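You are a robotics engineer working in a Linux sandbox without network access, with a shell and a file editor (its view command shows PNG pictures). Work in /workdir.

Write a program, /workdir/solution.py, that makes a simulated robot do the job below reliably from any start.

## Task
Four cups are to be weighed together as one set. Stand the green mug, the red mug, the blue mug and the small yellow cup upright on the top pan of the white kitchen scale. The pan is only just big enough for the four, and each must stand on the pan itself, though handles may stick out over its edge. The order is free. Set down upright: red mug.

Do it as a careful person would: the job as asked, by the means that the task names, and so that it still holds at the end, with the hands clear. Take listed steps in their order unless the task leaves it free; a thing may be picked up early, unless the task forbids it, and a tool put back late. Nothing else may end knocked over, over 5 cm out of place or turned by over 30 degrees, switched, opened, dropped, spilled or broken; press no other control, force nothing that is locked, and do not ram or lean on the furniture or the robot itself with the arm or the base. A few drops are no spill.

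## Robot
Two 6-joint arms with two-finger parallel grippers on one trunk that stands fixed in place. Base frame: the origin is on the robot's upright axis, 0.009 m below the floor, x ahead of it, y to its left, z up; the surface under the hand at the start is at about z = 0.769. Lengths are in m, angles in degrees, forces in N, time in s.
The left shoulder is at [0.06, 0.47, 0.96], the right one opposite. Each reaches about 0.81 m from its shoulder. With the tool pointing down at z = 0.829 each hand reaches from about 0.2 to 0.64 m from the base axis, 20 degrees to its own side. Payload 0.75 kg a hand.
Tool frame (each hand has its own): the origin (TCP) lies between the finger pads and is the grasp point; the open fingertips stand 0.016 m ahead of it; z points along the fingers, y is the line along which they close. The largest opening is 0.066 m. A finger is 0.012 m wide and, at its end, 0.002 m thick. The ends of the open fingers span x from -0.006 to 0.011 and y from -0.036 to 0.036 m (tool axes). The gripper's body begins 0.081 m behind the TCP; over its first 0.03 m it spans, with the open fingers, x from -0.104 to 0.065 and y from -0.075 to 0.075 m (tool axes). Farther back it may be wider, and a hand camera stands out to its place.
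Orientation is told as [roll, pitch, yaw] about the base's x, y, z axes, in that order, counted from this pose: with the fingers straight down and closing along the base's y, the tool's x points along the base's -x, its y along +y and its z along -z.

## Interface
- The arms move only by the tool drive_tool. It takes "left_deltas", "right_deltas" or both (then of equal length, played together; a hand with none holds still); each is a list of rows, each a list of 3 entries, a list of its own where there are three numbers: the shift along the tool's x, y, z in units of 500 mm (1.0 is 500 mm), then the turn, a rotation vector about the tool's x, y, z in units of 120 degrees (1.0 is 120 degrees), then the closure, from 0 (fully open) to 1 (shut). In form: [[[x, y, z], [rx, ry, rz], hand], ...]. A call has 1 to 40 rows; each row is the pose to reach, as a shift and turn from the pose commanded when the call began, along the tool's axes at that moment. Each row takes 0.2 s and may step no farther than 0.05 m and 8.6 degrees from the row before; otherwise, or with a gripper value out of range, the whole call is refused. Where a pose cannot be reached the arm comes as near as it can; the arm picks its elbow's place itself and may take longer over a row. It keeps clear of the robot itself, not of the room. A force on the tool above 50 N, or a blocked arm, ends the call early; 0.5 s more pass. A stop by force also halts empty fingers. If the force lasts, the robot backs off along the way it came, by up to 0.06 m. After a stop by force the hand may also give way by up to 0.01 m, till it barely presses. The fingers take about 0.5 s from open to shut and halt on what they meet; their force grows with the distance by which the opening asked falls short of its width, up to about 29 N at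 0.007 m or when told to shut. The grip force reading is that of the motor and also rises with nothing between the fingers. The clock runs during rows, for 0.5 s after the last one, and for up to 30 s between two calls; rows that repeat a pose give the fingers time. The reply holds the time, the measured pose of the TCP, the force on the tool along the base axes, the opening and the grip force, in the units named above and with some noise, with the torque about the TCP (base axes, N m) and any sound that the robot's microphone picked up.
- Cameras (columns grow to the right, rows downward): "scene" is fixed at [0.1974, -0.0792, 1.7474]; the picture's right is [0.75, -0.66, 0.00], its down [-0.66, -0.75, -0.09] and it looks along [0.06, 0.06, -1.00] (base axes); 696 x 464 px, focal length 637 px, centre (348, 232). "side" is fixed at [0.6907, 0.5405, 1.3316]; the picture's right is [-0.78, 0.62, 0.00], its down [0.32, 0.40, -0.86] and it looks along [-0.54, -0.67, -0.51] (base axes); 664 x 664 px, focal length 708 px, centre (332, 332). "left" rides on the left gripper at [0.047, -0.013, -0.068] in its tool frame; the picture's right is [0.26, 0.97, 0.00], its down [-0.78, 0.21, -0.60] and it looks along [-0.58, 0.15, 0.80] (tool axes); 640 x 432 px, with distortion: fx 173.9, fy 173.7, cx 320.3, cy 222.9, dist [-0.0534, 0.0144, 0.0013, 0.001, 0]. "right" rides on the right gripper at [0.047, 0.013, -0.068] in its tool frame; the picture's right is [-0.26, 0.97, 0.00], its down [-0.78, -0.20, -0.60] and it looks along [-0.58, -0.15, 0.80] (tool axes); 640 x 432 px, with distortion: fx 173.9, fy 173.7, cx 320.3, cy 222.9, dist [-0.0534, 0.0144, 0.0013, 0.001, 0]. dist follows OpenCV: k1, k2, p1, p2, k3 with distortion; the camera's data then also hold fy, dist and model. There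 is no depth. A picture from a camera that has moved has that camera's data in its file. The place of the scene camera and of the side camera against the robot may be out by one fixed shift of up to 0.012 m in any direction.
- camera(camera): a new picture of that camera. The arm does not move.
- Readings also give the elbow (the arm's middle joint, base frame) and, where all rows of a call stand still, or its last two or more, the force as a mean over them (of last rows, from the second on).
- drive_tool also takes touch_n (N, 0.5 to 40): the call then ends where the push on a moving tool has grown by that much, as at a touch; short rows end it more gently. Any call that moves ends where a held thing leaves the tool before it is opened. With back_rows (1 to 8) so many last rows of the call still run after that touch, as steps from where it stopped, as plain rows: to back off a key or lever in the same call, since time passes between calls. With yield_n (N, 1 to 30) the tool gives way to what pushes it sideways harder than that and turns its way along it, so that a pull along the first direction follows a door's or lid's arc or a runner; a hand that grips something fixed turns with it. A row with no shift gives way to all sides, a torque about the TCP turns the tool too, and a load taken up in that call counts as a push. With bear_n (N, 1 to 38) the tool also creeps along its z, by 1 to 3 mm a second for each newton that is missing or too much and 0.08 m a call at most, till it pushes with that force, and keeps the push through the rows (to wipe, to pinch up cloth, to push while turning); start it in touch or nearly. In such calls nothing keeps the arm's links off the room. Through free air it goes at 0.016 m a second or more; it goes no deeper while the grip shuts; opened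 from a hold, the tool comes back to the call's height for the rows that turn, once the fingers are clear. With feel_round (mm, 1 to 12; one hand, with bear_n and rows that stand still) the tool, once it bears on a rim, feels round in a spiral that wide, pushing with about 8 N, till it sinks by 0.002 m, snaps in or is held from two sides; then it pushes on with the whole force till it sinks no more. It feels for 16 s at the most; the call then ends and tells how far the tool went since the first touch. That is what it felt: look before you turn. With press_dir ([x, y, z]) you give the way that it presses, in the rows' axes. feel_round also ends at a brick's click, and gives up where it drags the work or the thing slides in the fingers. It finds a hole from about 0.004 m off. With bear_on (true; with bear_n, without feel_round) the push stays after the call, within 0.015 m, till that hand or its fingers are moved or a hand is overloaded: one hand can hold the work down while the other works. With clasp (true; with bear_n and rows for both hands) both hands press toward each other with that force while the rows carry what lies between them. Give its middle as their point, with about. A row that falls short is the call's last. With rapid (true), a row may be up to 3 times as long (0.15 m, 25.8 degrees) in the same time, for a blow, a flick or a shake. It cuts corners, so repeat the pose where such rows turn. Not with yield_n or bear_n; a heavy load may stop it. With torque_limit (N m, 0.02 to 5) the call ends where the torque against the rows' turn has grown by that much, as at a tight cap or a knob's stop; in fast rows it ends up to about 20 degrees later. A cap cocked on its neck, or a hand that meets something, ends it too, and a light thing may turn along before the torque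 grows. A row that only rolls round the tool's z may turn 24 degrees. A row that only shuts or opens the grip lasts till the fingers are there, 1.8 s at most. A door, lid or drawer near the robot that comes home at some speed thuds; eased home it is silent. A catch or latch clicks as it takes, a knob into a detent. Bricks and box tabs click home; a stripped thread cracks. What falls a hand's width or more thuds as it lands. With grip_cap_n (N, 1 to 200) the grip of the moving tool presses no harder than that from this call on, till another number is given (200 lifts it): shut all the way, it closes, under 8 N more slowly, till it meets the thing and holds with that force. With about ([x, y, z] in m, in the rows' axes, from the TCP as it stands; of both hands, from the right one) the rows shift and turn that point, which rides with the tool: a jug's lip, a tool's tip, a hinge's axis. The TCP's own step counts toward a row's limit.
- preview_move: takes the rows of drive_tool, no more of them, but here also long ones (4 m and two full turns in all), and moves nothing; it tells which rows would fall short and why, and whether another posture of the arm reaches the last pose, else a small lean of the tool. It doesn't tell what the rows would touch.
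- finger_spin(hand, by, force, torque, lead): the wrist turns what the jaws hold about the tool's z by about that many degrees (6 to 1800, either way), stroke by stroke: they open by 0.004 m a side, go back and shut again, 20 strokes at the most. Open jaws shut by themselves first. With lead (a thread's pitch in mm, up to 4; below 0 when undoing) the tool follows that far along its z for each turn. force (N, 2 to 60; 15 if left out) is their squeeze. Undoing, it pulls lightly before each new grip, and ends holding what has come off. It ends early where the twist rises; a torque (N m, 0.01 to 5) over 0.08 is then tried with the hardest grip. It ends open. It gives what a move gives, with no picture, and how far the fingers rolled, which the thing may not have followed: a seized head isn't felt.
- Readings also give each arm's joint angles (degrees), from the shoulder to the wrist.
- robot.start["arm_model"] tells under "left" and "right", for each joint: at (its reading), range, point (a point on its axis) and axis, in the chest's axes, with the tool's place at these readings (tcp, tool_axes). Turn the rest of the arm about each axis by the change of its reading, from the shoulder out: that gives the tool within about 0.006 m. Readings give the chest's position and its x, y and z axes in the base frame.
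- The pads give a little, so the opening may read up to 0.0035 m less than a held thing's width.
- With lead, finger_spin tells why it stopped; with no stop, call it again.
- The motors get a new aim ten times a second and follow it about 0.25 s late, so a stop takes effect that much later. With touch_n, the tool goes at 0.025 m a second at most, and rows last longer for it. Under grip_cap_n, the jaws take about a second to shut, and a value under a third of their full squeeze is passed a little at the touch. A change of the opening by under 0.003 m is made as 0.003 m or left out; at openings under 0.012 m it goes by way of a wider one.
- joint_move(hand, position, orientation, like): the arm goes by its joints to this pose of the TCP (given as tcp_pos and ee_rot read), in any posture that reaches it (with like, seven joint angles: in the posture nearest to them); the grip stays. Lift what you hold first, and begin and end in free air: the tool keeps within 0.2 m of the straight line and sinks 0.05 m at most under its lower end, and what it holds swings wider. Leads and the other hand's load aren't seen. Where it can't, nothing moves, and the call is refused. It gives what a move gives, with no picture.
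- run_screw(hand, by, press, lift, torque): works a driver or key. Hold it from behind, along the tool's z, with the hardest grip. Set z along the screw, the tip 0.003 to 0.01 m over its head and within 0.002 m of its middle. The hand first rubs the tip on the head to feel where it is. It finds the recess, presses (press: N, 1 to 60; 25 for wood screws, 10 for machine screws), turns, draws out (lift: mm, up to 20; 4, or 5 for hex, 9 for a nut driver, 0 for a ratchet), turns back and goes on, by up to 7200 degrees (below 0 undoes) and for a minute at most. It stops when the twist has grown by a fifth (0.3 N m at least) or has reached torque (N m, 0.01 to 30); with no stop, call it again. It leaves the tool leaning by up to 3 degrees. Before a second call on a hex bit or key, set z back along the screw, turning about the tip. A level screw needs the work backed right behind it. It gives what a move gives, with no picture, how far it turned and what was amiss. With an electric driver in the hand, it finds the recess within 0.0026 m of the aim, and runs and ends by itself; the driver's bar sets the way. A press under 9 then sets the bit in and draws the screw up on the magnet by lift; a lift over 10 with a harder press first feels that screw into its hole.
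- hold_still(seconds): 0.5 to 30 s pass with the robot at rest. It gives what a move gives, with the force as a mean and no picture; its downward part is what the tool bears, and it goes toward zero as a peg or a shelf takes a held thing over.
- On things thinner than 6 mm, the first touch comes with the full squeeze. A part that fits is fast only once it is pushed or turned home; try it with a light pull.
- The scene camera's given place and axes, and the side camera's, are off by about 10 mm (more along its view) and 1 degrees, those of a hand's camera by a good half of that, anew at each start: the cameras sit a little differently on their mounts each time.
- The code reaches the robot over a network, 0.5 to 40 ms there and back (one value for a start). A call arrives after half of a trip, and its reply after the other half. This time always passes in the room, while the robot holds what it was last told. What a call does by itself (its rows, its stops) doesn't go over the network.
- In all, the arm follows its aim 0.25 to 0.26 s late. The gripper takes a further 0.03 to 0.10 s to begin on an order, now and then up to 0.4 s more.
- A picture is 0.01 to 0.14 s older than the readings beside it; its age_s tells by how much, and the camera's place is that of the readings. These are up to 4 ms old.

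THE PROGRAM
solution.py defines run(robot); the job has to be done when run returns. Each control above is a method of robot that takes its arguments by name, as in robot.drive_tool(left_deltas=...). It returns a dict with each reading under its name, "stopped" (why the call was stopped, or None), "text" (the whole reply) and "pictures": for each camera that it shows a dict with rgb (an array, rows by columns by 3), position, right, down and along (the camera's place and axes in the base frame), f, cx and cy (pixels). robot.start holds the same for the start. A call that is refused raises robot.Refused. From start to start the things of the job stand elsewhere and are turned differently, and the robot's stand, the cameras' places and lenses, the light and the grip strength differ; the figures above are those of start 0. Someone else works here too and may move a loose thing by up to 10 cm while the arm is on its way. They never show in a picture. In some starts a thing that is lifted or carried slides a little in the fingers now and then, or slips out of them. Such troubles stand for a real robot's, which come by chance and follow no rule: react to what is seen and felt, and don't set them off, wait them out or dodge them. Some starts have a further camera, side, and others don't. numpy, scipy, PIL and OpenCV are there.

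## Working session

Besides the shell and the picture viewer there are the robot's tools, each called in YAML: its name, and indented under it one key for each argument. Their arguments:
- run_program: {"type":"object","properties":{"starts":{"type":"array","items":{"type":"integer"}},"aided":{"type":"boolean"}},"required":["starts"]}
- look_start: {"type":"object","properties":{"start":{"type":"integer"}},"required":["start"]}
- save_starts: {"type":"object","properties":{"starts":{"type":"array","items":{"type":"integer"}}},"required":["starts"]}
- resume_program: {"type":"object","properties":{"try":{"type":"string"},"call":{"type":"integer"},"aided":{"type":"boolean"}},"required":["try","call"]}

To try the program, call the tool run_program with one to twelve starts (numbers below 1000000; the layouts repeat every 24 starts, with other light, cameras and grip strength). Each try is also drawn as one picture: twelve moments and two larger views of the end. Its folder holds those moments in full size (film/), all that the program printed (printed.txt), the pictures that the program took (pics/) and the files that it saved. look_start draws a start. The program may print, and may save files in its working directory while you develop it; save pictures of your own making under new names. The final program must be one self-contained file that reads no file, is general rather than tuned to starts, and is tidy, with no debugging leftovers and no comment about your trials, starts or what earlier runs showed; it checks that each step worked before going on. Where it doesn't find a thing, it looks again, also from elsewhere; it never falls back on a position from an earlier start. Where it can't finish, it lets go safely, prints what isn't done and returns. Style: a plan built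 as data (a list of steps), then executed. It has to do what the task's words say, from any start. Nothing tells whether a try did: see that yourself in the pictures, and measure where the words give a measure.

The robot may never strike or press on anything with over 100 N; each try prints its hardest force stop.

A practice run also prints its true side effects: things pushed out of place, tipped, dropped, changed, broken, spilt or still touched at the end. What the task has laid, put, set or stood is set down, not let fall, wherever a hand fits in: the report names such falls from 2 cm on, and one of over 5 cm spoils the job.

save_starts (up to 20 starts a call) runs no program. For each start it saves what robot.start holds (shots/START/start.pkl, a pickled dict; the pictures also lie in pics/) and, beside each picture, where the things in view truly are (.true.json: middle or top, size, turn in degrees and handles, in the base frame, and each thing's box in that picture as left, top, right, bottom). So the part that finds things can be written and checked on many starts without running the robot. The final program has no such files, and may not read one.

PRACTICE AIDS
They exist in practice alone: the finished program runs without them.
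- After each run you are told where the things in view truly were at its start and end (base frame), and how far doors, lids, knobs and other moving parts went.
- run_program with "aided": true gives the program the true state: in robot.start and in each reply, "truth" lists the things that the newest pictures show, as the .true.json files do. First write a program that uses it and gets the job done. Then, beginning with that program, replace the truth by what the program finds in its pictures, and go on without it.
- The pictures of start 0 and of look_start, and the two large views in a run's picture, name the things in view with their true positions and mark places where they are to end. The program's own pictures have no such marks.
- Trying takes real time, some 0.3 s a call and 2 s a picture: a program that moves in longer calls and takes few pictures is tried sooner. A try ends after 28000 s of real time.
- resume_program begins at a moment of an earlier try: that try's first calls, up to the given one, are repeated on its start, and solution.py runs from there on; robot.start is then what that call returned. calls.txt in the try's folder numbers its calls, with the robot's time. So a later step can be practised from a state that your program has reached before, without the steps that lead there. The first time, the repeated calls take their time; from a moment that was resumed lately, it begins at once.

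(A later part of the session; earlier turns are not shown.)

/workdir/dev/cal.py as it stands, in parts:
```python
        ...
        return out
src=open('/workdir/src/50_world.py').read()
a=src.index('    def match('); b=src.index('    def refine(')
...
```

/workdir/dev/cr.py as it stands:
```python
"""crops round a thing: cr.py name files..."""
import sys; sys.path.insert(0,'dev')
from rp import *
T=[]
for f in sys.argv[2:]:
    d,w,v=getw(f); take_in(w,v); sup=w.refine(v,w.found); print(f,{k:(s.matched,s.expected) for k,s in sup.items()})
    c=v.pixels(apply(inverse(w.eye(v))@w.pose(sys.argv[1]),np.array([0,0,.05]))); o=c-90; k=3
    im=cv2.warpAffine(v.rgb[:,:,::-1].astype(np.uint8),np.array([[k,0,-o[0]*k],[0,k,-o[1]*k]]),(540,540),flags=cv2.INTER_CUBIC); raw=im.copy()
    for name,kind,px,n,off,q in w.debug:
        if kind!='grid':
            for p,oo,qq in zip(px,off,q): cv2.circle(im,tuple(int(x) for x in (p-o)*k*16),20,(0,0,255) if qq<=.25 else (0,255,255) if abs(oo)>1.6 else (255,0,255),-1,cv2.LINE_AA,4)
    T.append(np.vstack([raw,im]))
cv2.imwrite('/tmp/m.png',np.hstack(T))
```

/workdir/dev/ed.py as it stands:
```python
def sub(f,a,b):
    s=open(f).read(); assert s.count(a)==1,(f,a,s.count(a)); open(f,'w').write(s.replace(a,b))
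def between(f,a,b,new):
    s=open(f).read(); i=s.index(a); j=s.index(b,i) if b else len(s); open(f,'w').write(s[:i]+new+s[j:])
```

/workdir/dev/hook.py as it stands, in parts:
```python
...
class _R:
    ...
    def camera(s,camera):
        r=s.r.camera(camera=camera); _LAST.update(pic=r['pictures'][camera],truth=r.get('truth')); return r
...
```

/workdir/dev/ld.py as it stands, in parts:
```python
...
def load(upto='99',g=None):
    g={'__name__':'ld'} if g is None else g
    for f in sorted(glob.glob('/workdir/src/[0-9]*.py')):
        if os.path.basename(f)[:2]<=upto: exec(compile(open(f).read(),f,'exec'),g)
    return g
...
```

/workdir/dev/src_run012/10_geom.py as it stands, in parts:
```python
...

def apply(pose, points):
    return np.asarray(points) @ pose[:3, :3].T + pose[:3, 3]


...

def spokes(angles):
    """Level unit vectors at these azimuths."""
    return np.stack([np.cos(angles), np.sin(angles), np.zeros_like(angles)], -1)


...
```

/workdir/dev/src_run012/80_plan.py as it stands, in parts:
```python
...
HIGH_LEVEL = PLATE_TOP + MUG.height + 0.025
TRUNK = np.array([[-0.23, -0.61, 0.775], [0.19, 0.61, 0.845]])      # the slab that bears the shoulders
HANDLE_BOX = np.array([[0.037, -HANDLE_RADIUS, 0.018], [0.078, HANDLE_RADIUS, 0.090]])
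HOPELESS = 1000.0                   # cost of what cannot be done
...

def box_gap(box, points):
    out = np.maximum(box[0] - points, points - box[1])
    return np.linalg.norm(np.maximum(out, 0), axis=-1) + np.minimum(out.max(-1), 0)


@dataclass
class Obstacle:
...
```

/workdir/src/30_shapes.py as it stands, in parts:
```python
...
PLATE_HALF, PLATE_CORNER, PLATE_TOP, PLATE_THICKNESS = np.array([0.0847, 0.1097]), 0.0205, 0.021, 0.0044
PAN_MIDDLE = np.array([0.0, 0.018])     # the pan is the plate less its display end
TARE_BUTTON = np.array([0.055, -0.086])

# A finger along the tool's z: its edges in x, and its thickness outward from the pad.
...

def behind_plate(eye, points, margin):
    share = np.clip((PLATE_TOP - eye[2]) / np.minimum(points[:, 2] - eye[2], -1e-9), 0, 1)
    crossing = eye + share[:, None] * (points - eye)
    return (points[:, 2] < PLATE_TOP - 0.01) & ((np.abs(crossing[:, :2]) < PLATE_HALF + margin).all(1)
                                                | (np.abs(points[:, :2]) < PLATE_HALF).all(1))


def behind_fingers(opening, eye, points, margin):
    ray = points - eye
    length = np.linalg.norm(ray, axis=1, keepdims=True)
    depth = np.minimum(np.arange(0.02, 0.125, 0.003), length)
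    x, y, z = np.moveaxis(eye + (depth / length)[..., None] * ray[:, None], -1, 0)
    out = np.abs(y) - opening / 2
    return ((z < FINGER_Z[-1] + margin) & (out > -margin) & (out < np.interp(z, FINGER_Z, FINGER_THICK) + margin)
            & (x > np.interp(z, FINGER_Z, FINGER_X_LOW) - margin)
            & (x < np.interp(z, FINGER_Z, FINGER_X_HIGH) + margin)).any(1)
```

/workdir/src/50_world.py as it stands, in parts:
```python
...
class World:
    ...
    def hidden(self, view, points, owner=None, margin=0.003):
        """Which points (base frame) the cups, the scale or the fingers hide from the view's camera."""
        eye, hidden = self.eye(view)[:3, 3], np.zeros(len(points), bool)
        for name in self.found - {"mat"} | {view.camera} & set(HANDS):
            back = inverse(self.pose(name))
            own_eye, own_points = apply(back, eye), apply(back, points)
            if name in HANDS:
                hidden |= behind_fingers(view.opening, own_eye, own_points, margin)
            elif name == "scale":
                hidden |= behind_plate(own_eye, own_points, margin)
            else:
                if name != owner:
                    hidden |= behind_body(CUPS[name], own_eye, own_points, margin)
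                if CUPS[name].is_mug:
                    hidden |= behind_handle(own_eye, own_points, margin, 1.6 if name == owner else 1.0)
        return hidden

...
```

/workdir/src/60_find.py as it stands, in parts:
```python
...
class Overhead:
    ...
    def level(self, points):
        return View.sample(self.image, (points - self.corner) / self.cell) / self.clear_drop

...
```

```bash
cd /workdir && export OMP_NUM_THREADS=1; python - <<'E'
import pickle,numpy as np
np.set_printoptions(precision=1,suppress=True)
R=pickle.load(open('/tmp/rs.pkl','rb'))
for s in R:
    if any(k in s[0][0] for k in ('27/v038','012_start28/v036','29/v034','start20/v006','012_start28/v088')):
        for r in s: print(r[0][5:],r[2],r[4] and (r[4][0],round(r[4][1],1)),round(r[5],2),r[6])
E
grep -v '^  mv' runs/012_start28/trace.txt | grep -A14 'grip green' | head -32 | cut -c1-200; python dev/cr.py blue runs/012_start29/v0{33,34,36}.pkl
```

```text
010_start20/v006.pkl True (array([-1.1, -1.9, -1.7]), np.float64(1.6)) 0.57 105
010_start20/v007.pkl True (array([-1.1, -0.5,  9.7]), np.float64(-4.2)) 0.7 121
010_start20/v008.pkl True (array([-0.7,  0.3, 10.9]), np.float64(-4.7)) 0.78 123
010_start20/v009.pkl True (array([-0.9,  0.3,  8.8]), np.float64(-2.6)) 0.81 118
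010_start20/v010.pkl True (array([-0.8, -1.8,  7.5]), np.float64(-2.7)) 0.75 122
010_start20/v011.pkl True (array([-0.8, -2. ,  6.8]), np.float64(-2.4)) 0.75 120
010_start20/v012.pkl True (array([-1.6, -2. ,  6.6]), np.float64(-2.7)) 0.75 123
012_start27/v038.pkl True (array([1.4, 1.6, 1.1]), np.float64(0.2)) 0.8 80
012_start27/v039.pkl True (array([1.9, 1.4, 1.1]), np.float64(-0.7)) 0.8 81
012_start27/v040.pkl True (array([1.3, 0.7, 0.1]), np.float64(-0.2)) 0.8 82
012_start27/v042.pkl True (array([1.5, 1.1, 4.6]), np.float64(0.0)) 0.81 81
012_start27/v043.pkl True (array([1.2, 1. , 8.2]), np.float64(0.3)) 0.81 84
012_start27/v044.pkl True (array([-0. ,  0.5,  2.8]), np.float64(-1.7)) 0.8 82
012_start27/v045.pkl True (array([0.6, 0. , 0.9]), np.float64(0.3)) 0.95 78
012_start27/v046.pkl True (array([ 0.3, -1. ,  1.5]), np.float64(0.1)) 0.94 78
012_start27/v047.pkl True (array([-0.6, -0.8,  1.7]), np.float64(0.5)) 0.94 78
012_start27/v048.pkl True (array([ 0.1, -1.2,  2.2]), np.float64(0.4)) 0.96 76
012_start27/v049.pkl True (array([ 0.3, -0.8,  2.1]), np.float64(0.2)) 0.96 76
012_start27/v050.pkl True (array([ 0.1, -0.5,  2.3]), np.float64(0.4)) 0.94 77
012_start28/v036.pkl True (array([1.3, 1.6, 0.4]), np.float64(-1.0)) 0.91 74
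012_start28/v037.pkl True (array([2.1, 1.5, 0.5]), np.float64(-0.1)) 0.93 76
012_start28/v039.pkl True (array([ 1.9,  0.2, 12.2]), np.float64(0.4)) 0.99 100
012_start28/v040.pkl True (array([ 2. ,  0.2, 12.3]), np.float64(0.4)) 0.99 100
012_start28/v041.pkl True (array([ 3. , -0.4,  4.2]), np.float64(-0.8)) 0.96 107
012_start28/v042.pkl True (array([1.7, 0.7, 2.8]), np.float64(0.2)) 0.99 107
012_start28/v088.pkl True (array([3. , 0.2, 4.4]), np.float64(-3.1)) 0.92 51
012_start28/v089.pkl True (array([ 2.1, -0. ,  5. ]), np.float64(-4.3)) 0.97 58
012_start28/v091.pkl True (array([1.1, 0.3, 3.4]), np.float64(-2.9)) 1.0 58
012_start28/v092.pkl True (array([0.7, 0.7, 3.1]), np.float64(-2.2)) 1.0 59
012_start28/v093.pkl True (array([ 1. , -0.2,  2.3]), np.float64(-2.0)) 1.0 59
012_start28/v094.pkl True (array([ 1.4, -0. ,  1.9]), np.float64(-1.6)) 1.0 58
012_start28/v095.pkl True (array([0.8, 0.7, 2. ]), np.float64(-1.0)) 1.0 58
012_start29/v034.pkl False (array([-2.7,  1.7,  2.3]), np.float64(-1.3)) 0.38 78
012_start29/v035.pkl False (array([-2.7,  1.8,  2.4]), np.float64(-1.2)) 0.39 77
012_start29/v036.pkl True (array([-1.6,  1.7,  0.6]), np.float64(-0.2)) 0.91 58
012_start29/v038.pkl True (array([-1.2,  0.1, -0.4]), np.float64(0.7)) 0.86 80
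012_start29/v039.pkl True (array([-1.3, -0.1, -0.1]), np.float64(0.6)) 0.92 79
012_start29/v040.pkl True (array([-1.4,  0.7, -0.3]), np.float64(0.9)) 0.92 79
012_start29/v041.pkl True (array([-0.6,  0.1, -0.4]), np.float64(0.8)) 0.94 78
grip green 0 left 0.8
  v34 l [g119:0.8 y54:0.7] miss= dT=[-0.3  0.1  1. ]
  v35 l [g119:0.8 y52:0.7] miss= dT=[ 0.1  0.1 -0.1]
  v36 l [g80:0.7 y51:0.7] miss= dT=[-0.1  0.1 -0.1] held=[ 0.2 -0.6  0.9 -2.5 -0.6  0.9] tilt=2.8 sc=[-174.4  214.4  -20.3] true=[-174.5  215.   -22. ] 4
lift green 0 left 0.8
  v37 l [g78:0.7 m20:1.0 y74:0.7] miss= dT=[ 0.7  0.4 -0.1] held=[ 0.2 -1.2  0.6 -3.3 -0.7  0.8] tilt=0.7 sc=[-171.3  213.8   27.6] true=[-173.3  213.    27. ] 1
carry green 0 left 0.8
  v38 s [b159:1.0 g157:0.5 m472:0.9 r162:0.9 s220:1.0 y90:1.0] miss= held=[ 0.2 -1.2  0.6 -3.3 -0.7  0.8] tilt=0.7 sc=[-171.3  213.9   27.8] true=[-173.3  213.    27. ] 1
  v39 l [g102:1.0 m90:0.9 r126:1.0 s72:1.0] miss= dT=[-1.1 -1.4  0.5] held=[ 4.6 -4.8 34.   9.1  0.2 -8.5] tilt=14.3 sc=[-102.1  161.9  -10.5] true=[-96.3 152.8 -31. ] 14
TROUBLE the green cup has slid in the fingers
put_aside
  v40 l [g102:1.0 m89:0.9 r126:1.0 s72:1.0] miss= dT=[0.1 0.  0.1] held=[ 4.6 -4.8 34.1  9.1  0.2 -8.5] tilt=14.3 sc=[-102.   161.9  -10.4] true=[-96.3 152.8 -31. ] 14
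  v41 l [g110:0.9 m130:0.9 r168:1.0 s116:1.0] miss= dT=[ 0.9  0.5 -0.2] held=[11.9 -6.3 32.5 16.1 -1.2  2.2] tilt=4.1 sc=[-103.9  167.6  -15.2] true=[-104.9  165.2  -22. ] 5
  v42 l [g109:1.0 m125:0.8 r168:1.0 s111:1.0] miss= dT=[ 0.2 -0.   0.1] held=[11.8 -5.9 32.2 15.1 -1.2  1.8] tilt=3.2 sc=[-102.   166.8  -16.2] true=[-102.1  163.9  -21. ] 3
release green 0 left 0.8
--
grip green 0 left 0.3
  v48 l [b38:1.0 g117:0.5 m57:1.0 s40:0.9] miss= dT=[-0.2  0.4  0.1]
  v49 l [b90:1.0 g79:0.9 m47:1.0 s35:0.9] miss= dT=[-0.1  0.  -0.1] held=[ 0.  -1.  -0.5 -2.   4.  -4.7] tilt=4.0 sc=[-97.8 166.2 -16.9] true=[-103.   166.3  -22. ] 4
lift green 0 left 0.3
  v50 l [b113:0.9 g80:0.9 m57:1.0 s44:1.0] miss= dT=[-0.4 -0.6 -0.8] held=[ 0.4 -0.4  0.4 -1.2  3.8 -4.9] tilt=1.0 sc=[-97.8 166.2  25.8] true=[-99.2 164.9  24. ] 1
carry green 0 left 0.3
  v51 s [b159:1.0 g154:0.6 m462:0.8 r161:0.9 s220:1.0 y90:1.0] miss= held=[ 0.4 -0.4  0.3 -1.2  3.8 -4.9] tilt=1.0 sc=[-97.7 166.3  25.9] true=[-99.2 164.9  25. ] 1
  v52 l [g80:1.0 m106:1.0 r11:0.9 s22:1.0] miss= dT=[0.6 0.1 0.7] held=[ 0.5 -0.   0.7 -0.9  3.9 -4.9] tilt=0.2 sc=[-70.5 141.7  26.6] true=[-72.3 141.4  26. ] 0
  v53 l [g80:1.0 m105:0.8 s87:1.0 y107:0.7] miss= dT=[-0.6 -1.1  0.5] held=[ 0.5 -0.3  0.4 -0.9  3.5 -4.8] tilt=0.3 sc=[19.4 60.2 27.9] true=[18.5 60.9 27. ] 0
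  v54 l [b8:1.0 g81:1.0 m75:0.8 s104:1.0 y110:0.7] miss= dT=[-0.  -0.4  0.5] held=[ 0.5 -0.2  0.5 -0.8  3.4 -4.5] tilt=0.0 sc=[41.9 41.5 20.1] true=[41.8 41.8 20. ] 0
set_down green 0 left 0.3
  v55 l [g81:0.9 m87:0.8 s98:1.0 y110:0.7] miss= dT=[0.  0.2 0.2] held=[ 0.5 -0.2  0.5 -0.9  3.4 -4.5] tilt=0.2 sc=[41.9 41.8  8.8] true=[41.8 41.8  8. ] 0
  v56 l [g81:0.9 m87:0.8 s93:1.0 y110:0.7] miss= dT=[ 0.  -0.1  0.2] held=[ 0.5 -0.2  0.5 -0.9  3.4 -4.4] tilt=0.1 sc=[41.6 40.9  0.3] true=[40.8 40.8  0. ] 0
release green 0 left 0.3
  v57 l [g118:0.9 m107:0.9 r31:1.0 s97:1.0 y80:0.7] miss= dT=[-0.1  0.3 -0.4]
runs/012_start29/v033.pkl {'scale': (9, 9), 'yellow': (38, 72), 'green': (48, 80), 'red': (37, 73), 'mat': (32, 34), 'blue': (62, 113)}
runs/012_start29/v034.pkl {'scale': (3, 3), 'yellow': (67, 103), 'mat': (51, 52), 'blue': (30, 78)}
runs/012_start29/v036.pkl {'scale': (39, 39), 'yellow': (109, 110), 'mat': (63, 63), 'blue': (54, 61)}
```

View /tmp/m.png

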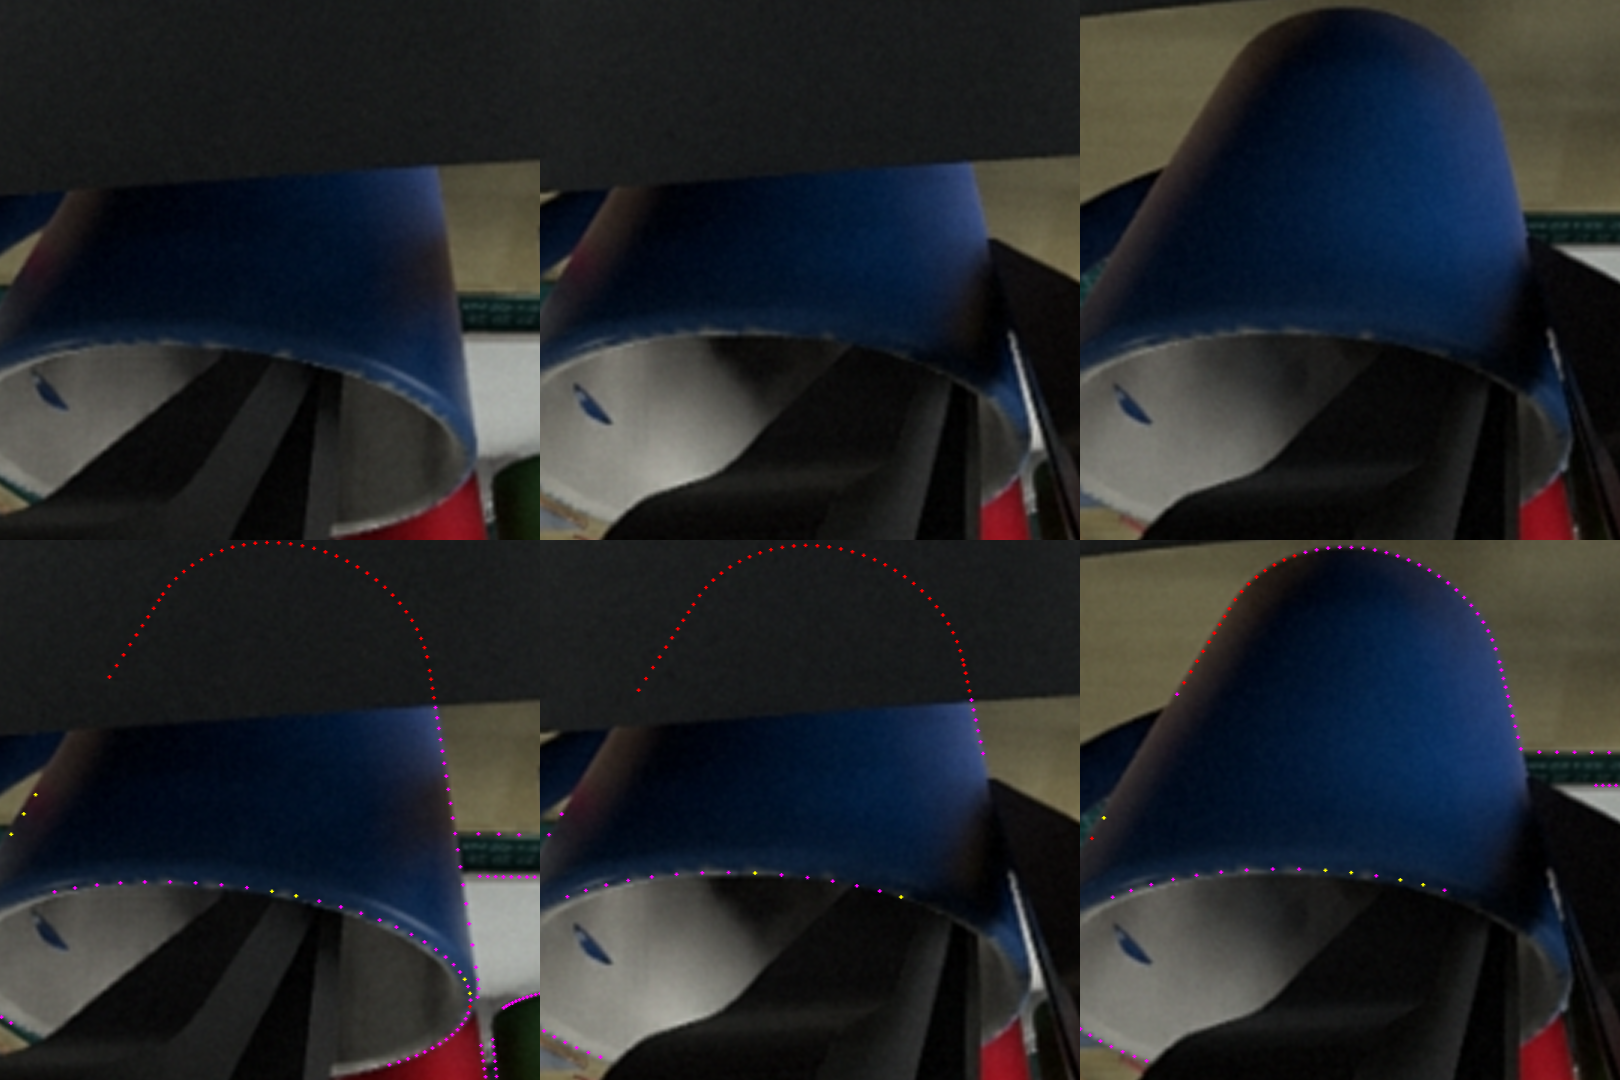

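```bash
cd /workdir && export OMP_NUM_THREADS=1; cat dev/sl.py | head -30; python dev/sl.py 'runs/0*' 2>&1 | tail -40; grep -B3 -A8 'has slid' runs/012_start28/trace.txt | cut -c1-210 | grep -v '^  v.* s ' | sed -n '1,14p;28,42p'
```

```text
"""slides: jumps of the held state"""
import re,glob,sys,numpy as np
np.set_printoptions(precision=0,suppress=True)
for f in sorted(sum((glob.glob(p+'/trace.txt') for p in sys.argv[1].split(',')),[])):
    prev=None
    for l in open(f):
        if not l.startswith(' '):
            w=l.split()
            if w[0]=='grip': prev=None
            if w[0]!='TROUBLE': step=' '.join(w[:2])
            if 'left the tool' in l: print(f.split('/')[1],step,'OUT')
        m=re.search(r'(v\d+) [lr] .*held=\[(.*?)\].*sc=\[(.*?)\](.*)',l)
        if m:
            h=np.array(m[2].split(),float)
            if prev is not None and (abs(h-prev)[:3].max()>2.5 or abs(h-prev)[3:5].max()>2.5): print(f.split('/')[1],step,m[1],h-prev,'est z',m[3].split()[2],m[4])
            prev=h
008_start3 lift red v7 [ 0.  0.  1. -1. -4.  1.] est z 14.1  true=[-154.5 -237.4    7. ] 4
008_start3 stand_down v18 [ 1.  0. 13. -1. -2.  1.] est z 1.2  true=[-114.1 -235.6   -5. ] 3
008_start3 lift red OUT
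008_start3 carry red v35 [ 1.  0.  6. -1. -3.  2.] est z 9.2  true=[  7.5 -61.    2. ] 4
008_start5 carry red OUT
008_start5 carry blue v45 [ 1.  1. -0.  1.  3.  0.] est z 13.7  true=[-73.8 -50.2  12. ] 3
009_start0 carry red v9 [ 0.  0.  1. -0. -3.  0.] est z 16.8  true=[ -69.4 -179.7   12. ] 3
009_start3 carry green v35 [ 0.  0.  1. -0. -3. -1.] est z 14.7  true=[40.6 39.3  8. ] 4
010_start10 lift blue v7 [-1.  2. -1.  3. -1.  1.] est z 15.3  true=[-163.4  -84.1   13. ] 3
010_start12 lift green v7 [3. 2. 3. 5. 5. 1.] est z 14.5  true=[-178.   226.2    6. ] 6
010_start14 lift blue v42 [ 2.  0. 14. -2. -0.  2.] est z -0.4  true=[-156.5  -89.2   -5. ] 3
010_start17 carry red v12 [ 0. -0.  1. -1. -6.  0.] est z 16.2  true=[ 20.5 -61.1   7. ] 6
010_start17 lift green v25 [-0.  0.  0. -1. -3.  0.] est z 10.7  true=[-156.   201.5    8. ] 3
010_start18 lift green v7 [ 2.  0. 16.  1.  0. -2.] est z -1.2  true=[-150.6  184.4   -4. ] 2
010_start18 carry red v38 [ 0. -0.  1. -1. -4.  0.] est z 13.7  true=[ -70.7 -179.2    6. ] 5
010_start19 carry red v9 [ 0.  3. -3. -2. -1.  0.] est z 17.9  true=[ -66.6 -182.2   14. ] 3
010_start20 lift green v7 [ 7.  2. 17. -1.  1.  2.] est z -2.2  true=[-174.1  200.9  -11. ] 6
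010_start20 carry blue v35 [ 0.  0.  6.  1. -5.  0.] est z 11.9  true=[  9.6 -53.5   7. ] 5
011_start22 lift red v22 [ 2.  0. 15. -2. -3.  3.] est z -2.2  true=[-157.5 -235.3  -10. ] 5
011_start22 lift red v36 [ 0.  0.  1. -0. -3.  1.] est z 13.9  true=[-184.9 -290.1    7. ] 4
011_start22 carry green v55 [ 0. -0.  1. -1. -4.  1.] est z 13.3  true=[-44.   44.3   9. ] 4
011_start26 carry green v61 [ 3.  0. 19.  2.  1. -2.] est z 0.3  true=[-56.8  69.4  -2. ] 1
011_start28 lift red v9 [ 2.  1. 17. -3. -6.  3.] est z -4.7  true=[-186.5 -279.8  -15. ] 7
011_start28 carry green v37 [ 4. -0. 21.  3. -0. -3.] est z -6.4  true=[-90.2 147.9 -11. ] 3
011_start28 carry green OUT
011_start28 carry red v95 [ 4.  2. 16.  4.  1. -1.] est z -5.  true=[-155.1   52.7  -21. ] 0
011_start28 carry red v143 [ 5. -1. 22.  0.  0.  1.] est z -3.1  true=[-154.9  -89.3  -21. ] 0
011_start28 carry red v144 [  8.   2.  -3. -10.  -3. -10.] est z 5.8  true=[-154.9  -89.3  -21. ] 0
011_start30 carry blue v46 [-0. -2. -3.  1.  1. -2.] est z 19.6  true=[-74.8 -52.   17. ] 2
012_start25 carry blue v53 [ 0.  0.  1.  1. -4. -0.] est z 27.  true=[-71.4 -53.3  23. ] 4
012_start27 lift green v40 [ -4.  -0.  -5.  -6. -10.   5.] est z 37.9  true=[-157.7  200.7   25. ] 2
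012_start27 carry green v43 [ 2.  1.  7.  8.  8. -3.] est z 16.9  true=[-77.5 139.5   2. ] 11
012_start27 carry green v44 [ 5. -1. -1.  1.  1.  9.] est z 27.  true=[-85.7 138.3  24. ] 2
012_start27 lift blue v87 [ 0.  0.  6. -3.  4.  1.] est z 19.3  true=[ 60.1 -35.5  14. ] 5
012_start28 lift red v10 [ 2.  0. 16. -2. -0.  2.] est z 10.5  true=[-141.6 -340.6    6. ] 2
012_start28 carry red v23 [-0.  0.  1.  1. -4.  0.] est z 25.7  true=[ -44.9 -182.5   21. ] 4
012_start28 carry green v39 [ 4. -4. 33. 12.  1. -9.] est z -10.5  true=[-96.3 152.8 -31. ] 14
012_start28 put_aside v41 [ 7. -2. -2.  7. -1. 11.] est z -15.2  true=[-104.9  165.2  -22. ] 5
012_start28 lift blue v64 [ 3. -0. 21. -2. -5.  2.] est z 3.2  true=[-152.4  -87.5   -5. ] 6
012_start31 carry green v37 [-1.  0.  2. -1. -6.  1.] est z 27.9  true=[-115.2  135.9   23. ] 5
lift red 1 right 0.0
  mv r n6 dq=[-0.1 -7.1 -5.3 -4.1 13.2  6.3] miss=[-0.06, -0.07, 0.04, -0.4, -0.18, 0.21] [ 0.5 -1.4 -0.2] op=0.0051 t=78.0
  v10 r [m81:0.4 r87:0.9 s17:0.2] miss=s dT=[ 5.1 -0.3  0.8] held=[ 2.2  1.  16.7  0.6  0.3  4.5] tilt=1.1 sc=[-138.3 -342.7   10.5] true=[-141.6 -340.6    6. ] 2
TROUBLE the red cup has slid in the fingers
put_aside
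  v11 r [m79:0.4 r87:0.9 s17:0.0] miss=s dT=[ 0.4  0.2 -0. ] held=[ 2.2  1.  16.7  0.5  0.3  4.5] tilt=1.1 sc=[-137.6 -342.6   11. ] true=[-141.9 -340.6    6. ] 2
  mv r n11 dq=[-0.9  3.7  3.2  2.8 -6.8 -4.6] miss=[0.4, -0.04, -0.19, -0.46, 0.12, 0.7] [0.2 0.5 0.6] op=0.0051 t=85.6
  v12 r [m72:0.4 r88:0.9 s26:1.0] miss= dT=[-4.6  0.8 -1.7] held=[ 2.3  1.1 16.8  0.6  0.4  4.5] tilt=1.1 sc=[-143.6 -341.8  -17. ] true=[-142.9 -340.6  -19. ] 2
  mv r n3 dq=[-0.   0.9  0.4  0.4 -1.3 -0.6] miss=[-0.16, -0.38, -0.05, -0.06, 0.17, -0.12] [ 0.7 -0.5  1.7] op=0.0051 t=87.4
  v13 r [m71:0.4 r88:0.9 s22:1.0] miss= dT=[-0.1  0.3 -0.2] held=[ 2.3  1.  16.8  0.9  0.4  4.4] tilt=0.7 sc=[-142.4 -341.6  -20.4] true=[-141.9 -340.6  -22. ] 1
release red 1 right 0.0
  v14 r [b78:1.0 g106:0.9 m56:0.6 r120:0.8] miss= dT=[ 0.7 -1.8  0.7]
--
  mv l n16 dq=[  1.5   9.4 -14.5  -8.4  -4.3 -50.6] miss=[-0.0, -0.24, -0.2, 0.33, 0.37, 0.1] [0.6 0.6 2.5] op=0.0035 t=184.5
  v64 r [b94:0.7 m143:0.9 y76:0.7] miss= dT=[-0.7  0.3 -0.2] held=[ 2.8  0.1 21.   0.5 -6.   4.5] tilt=5.5 sc=[-151.7  -82.6    3.2] true=[-152.4  -87.5   -5. ] 6
TROUBLE the blue cup has slid in the fingers
put_aside
  v65 r [b94:0.7 m139:0.9 y76:0.8] miss= dT=[0.  0.  0.1] held=[ 2.7  0.1 21.   0.4 -6.   4.5] tilt=5.6 sc=[-151.7  -82.4    3.2] true=[-152.4  -87.5   -6. ] 6
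  mv r n10 dq=[ 0.3  6.1 -5.9 -0.   5.4 -0.2] miss=[0.04, 0.05, -0.06, 0.06, -0.13, -0.18] [-0.1  0.9 -0.1] op=0.0035 t=288.6
  v66 r [b95:0.7 m132:0.9 s5:1.0 y66:0.7] miss= dT=[-0.2 -0.3  0.1] held=[ 2.9  0.1 21.   0.3 -5.9  4.6] tilt=0.2 sc=[-152.   -81.7  -15.1] true=[-150.3  -82.5  -16. ] 0
  mv r n4 dq=[ 0.   0.8  0.5 -0.1 -1.3  0.2] miss=[0.07, -0.06, -0.42, 0.08, 0.44, 0.07] [-0.   1.4  2.3] op=0.0038 t=290.7
  v67 r [b96:0.7 m149:0.9 s6:1.0 y65:0.6] miss= dT=[ 0.1 -0.1  0. ] held=[ 2.9  0.  21.   0.4 -5.8  4.6] tilt=0.1 sc=[-151.8  -80.6  -20.4] true=[-150.3  -81.5  -21. ] 0
release blue 3 right 0.1
  v68 r [b125:0.7 g99:0.9 m162:0.9 s46:1.0 y21:0.3] miss= dT=[-0.  -0.1  0. ]
```

```bash
cd /workdir && export OMP_NUM_THREADS=1; python - <<'E'
import sys; sys.path.insert(0,'dev')
from ed import *
T='''TRUNK = np.array([[-0.23, -0.61, 0.775], [0.19, 0.61, 0.845]])      # the slab that bears the shoulders
'''
sub('src/80_plan.py',T,'')
sub('src/30_shapes.py','''TARE_BUTTON = np.array([0.055, -0.086])
''','''TARE_BUTTON = np.array([0.055, -0.086])
'''+T)
B='''def box_gap(box, points):
    out = np.maximum(box[0] - points, points - box[1])
    return np.linalg.norm(np.maximum(out, 0), axis=-1) + np.minimum(out.max(-1), 0)


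'''
sub('src/80_plan.py',B,'')
sub('src/10_geom.py','def spokes(',B.replace('points):\n','points):\n    """How far points lie outside a box that is given by two corners; below zero they are in it."""\n',1)+'def spokes(')
between('src/30_shapes.py','def behind_plate','def behind_fingers','''def crossings(eye, points, level):
    """Where the lines of sight down to these points pass this level."""
    share = np.clip((level - eye[2]) / np.minimum(points[:, 2] - eye[2], -1e-9), 0, 1)
    return eye + share[:, None] * (points - eye)


def behind_plate(eye, points, margin):
    covered = (np.abs(crossings(eye, points, PLATE_TOP)[:, :2]) < PLATE_HALF + margin).all(1)
    return (points[:, 2] < PLATE_TOP - 0.01) & (covered | (np.abs(points[:, :2]) < PLATE_HALF).all(1))


def behind_trunk(eye, points, margin):
    return box_gap(TRUNK, crossings(eye, points, TRUNK[1, 2])) < margin


''')
sub('src/50_world.py','''the cups, the scale or the fingers hide from the view's camera."""
        eye, hidden = self.eye(view)[:3, 3], np.zeros(len(points), bool)''','''the cups, the scale, the trunk or the fingers hide from the view's camera."""
        eye = self.eye(view)[:3, 3]
        hidden = behind_trunk(eye, points, margin)''')
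E
python dev/cr.py blue runs/012_start29/v0{32,33,34}.pkl
```

```text
runs/012_start29/v032.pkl {'red': (87, 103), 'green': (84, 95), 'scale': (11, 11), 'yellow': (75, 76), 'blue': (75, 87), 'mat': (82, 83)}
runs/012_start29/v033.pkl {'red': (37, 73), 'green': (49, 81), 'scale': (9, 9), 'yellow': (10, 10), 'blue': (53, 55), 'mat': (21, 24)}
runs/012_start29/v034.pkl {'scale': (3, 3), 'yellow': (37, 39), 'blue': (23, 26), 'mat': (42, 44)}
```

View /tmp/m.png

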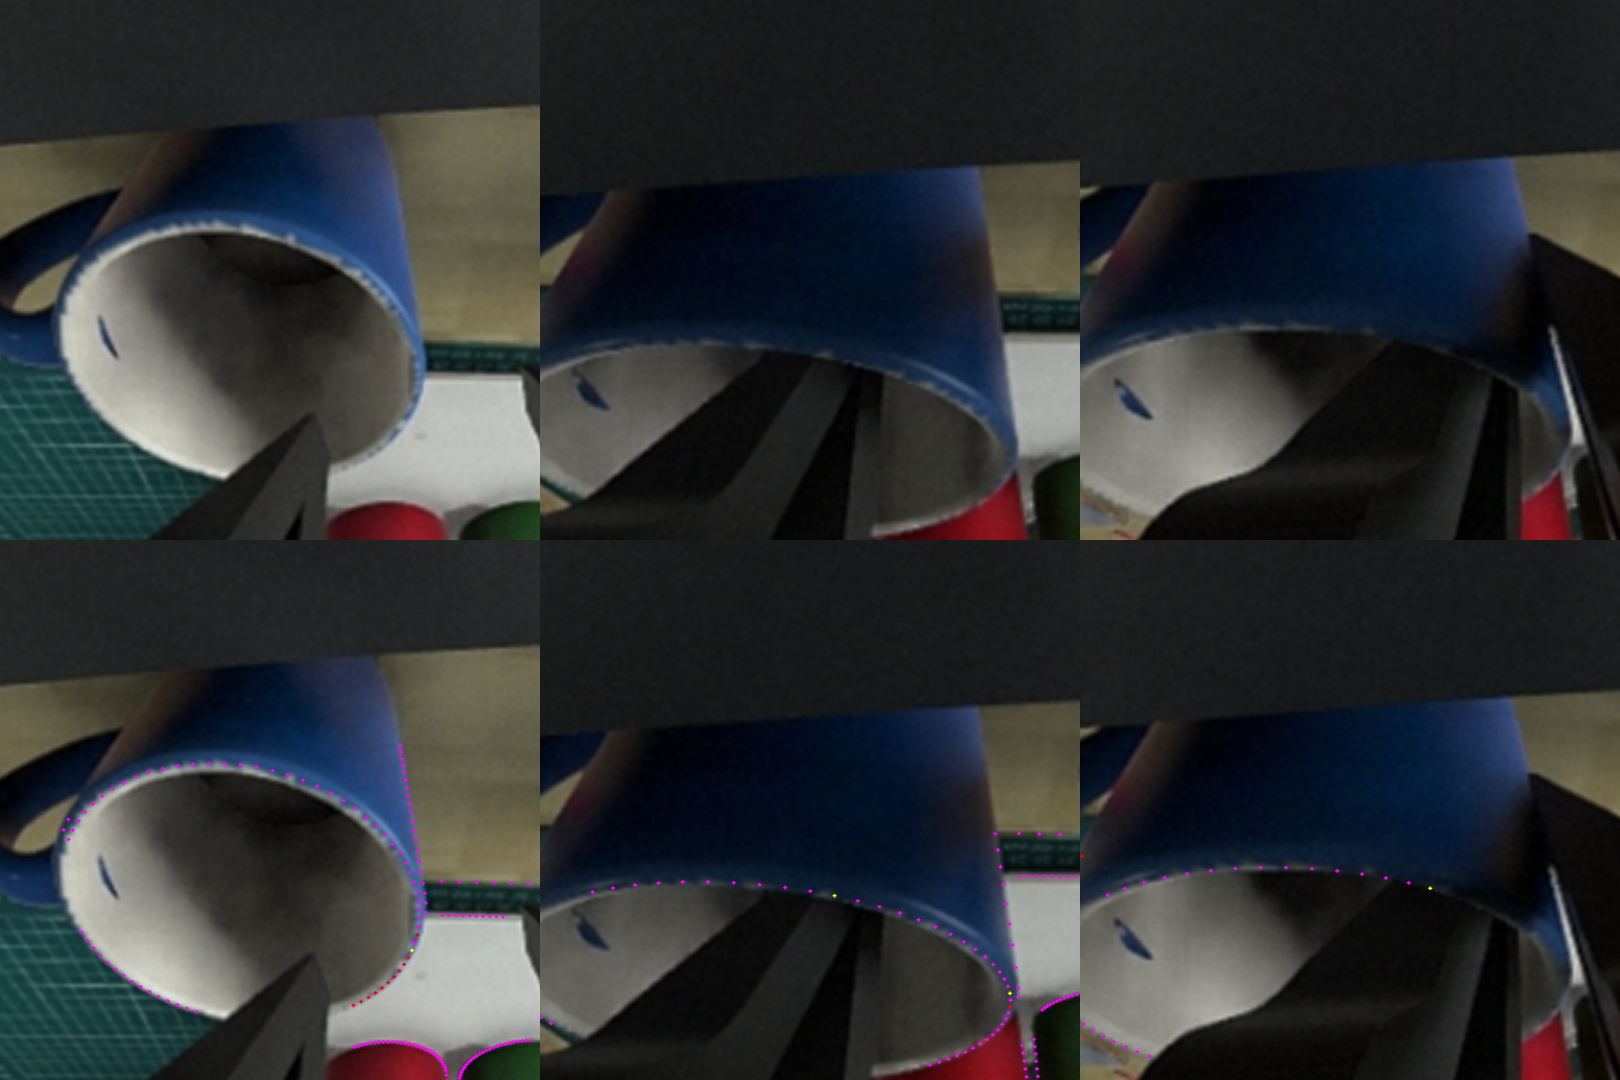

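```bash
cd /workdir && export OMP_NUM_THREADS=1; python - <<'E'
import sys; sys.path.insert(0,'dev')
from ed import *
sub('src/30_shapes.py','''def behind_trunk(eye, points, margin):
    return box_gap(TRUNK, crossings(eye, points, TRUNK[1, 2])) < margin''','''def behind_trunk(eye, points):
    return box_gap(TRUNK[:, :2], crossings(eye, points, TRUNK[1, 2])[:, :2]) < -0.005''')
sub('src/50_world.py','behind_trunk(eye, points, margin)','behind_trunk(eye, points)')
E
python dev/cr.py blue runs/012_start29/v0{32,33,34}.pkl; dev/build.sh; python -m pyflakes solution.py 2>/dev/null | head; python -c "import ast;ast.parse(open('/workdir/solution.py').read())"
```

```text
runs/012_start29/v032.pkl {'blue': (81, 95), 'mat': (82, 83), 'red': (87, 103), 'yellow': (95, 96), 'green': (84, 95), 'scale': (11, 11)}
runs/012_start29/v033.pkl {'blue': (60, 62), 'mat': (30, 34), 'red': (37, 73), 'yellow': (20, 20), 'green': (49, 84), 'scale': (9, 9)}
runs/012_start29/v034.pkl {'scale': (3, 3), 'mat': (49, 51), 'blue': (23, 27), 'yellow': (47, 49)}
1793 solution.py
```

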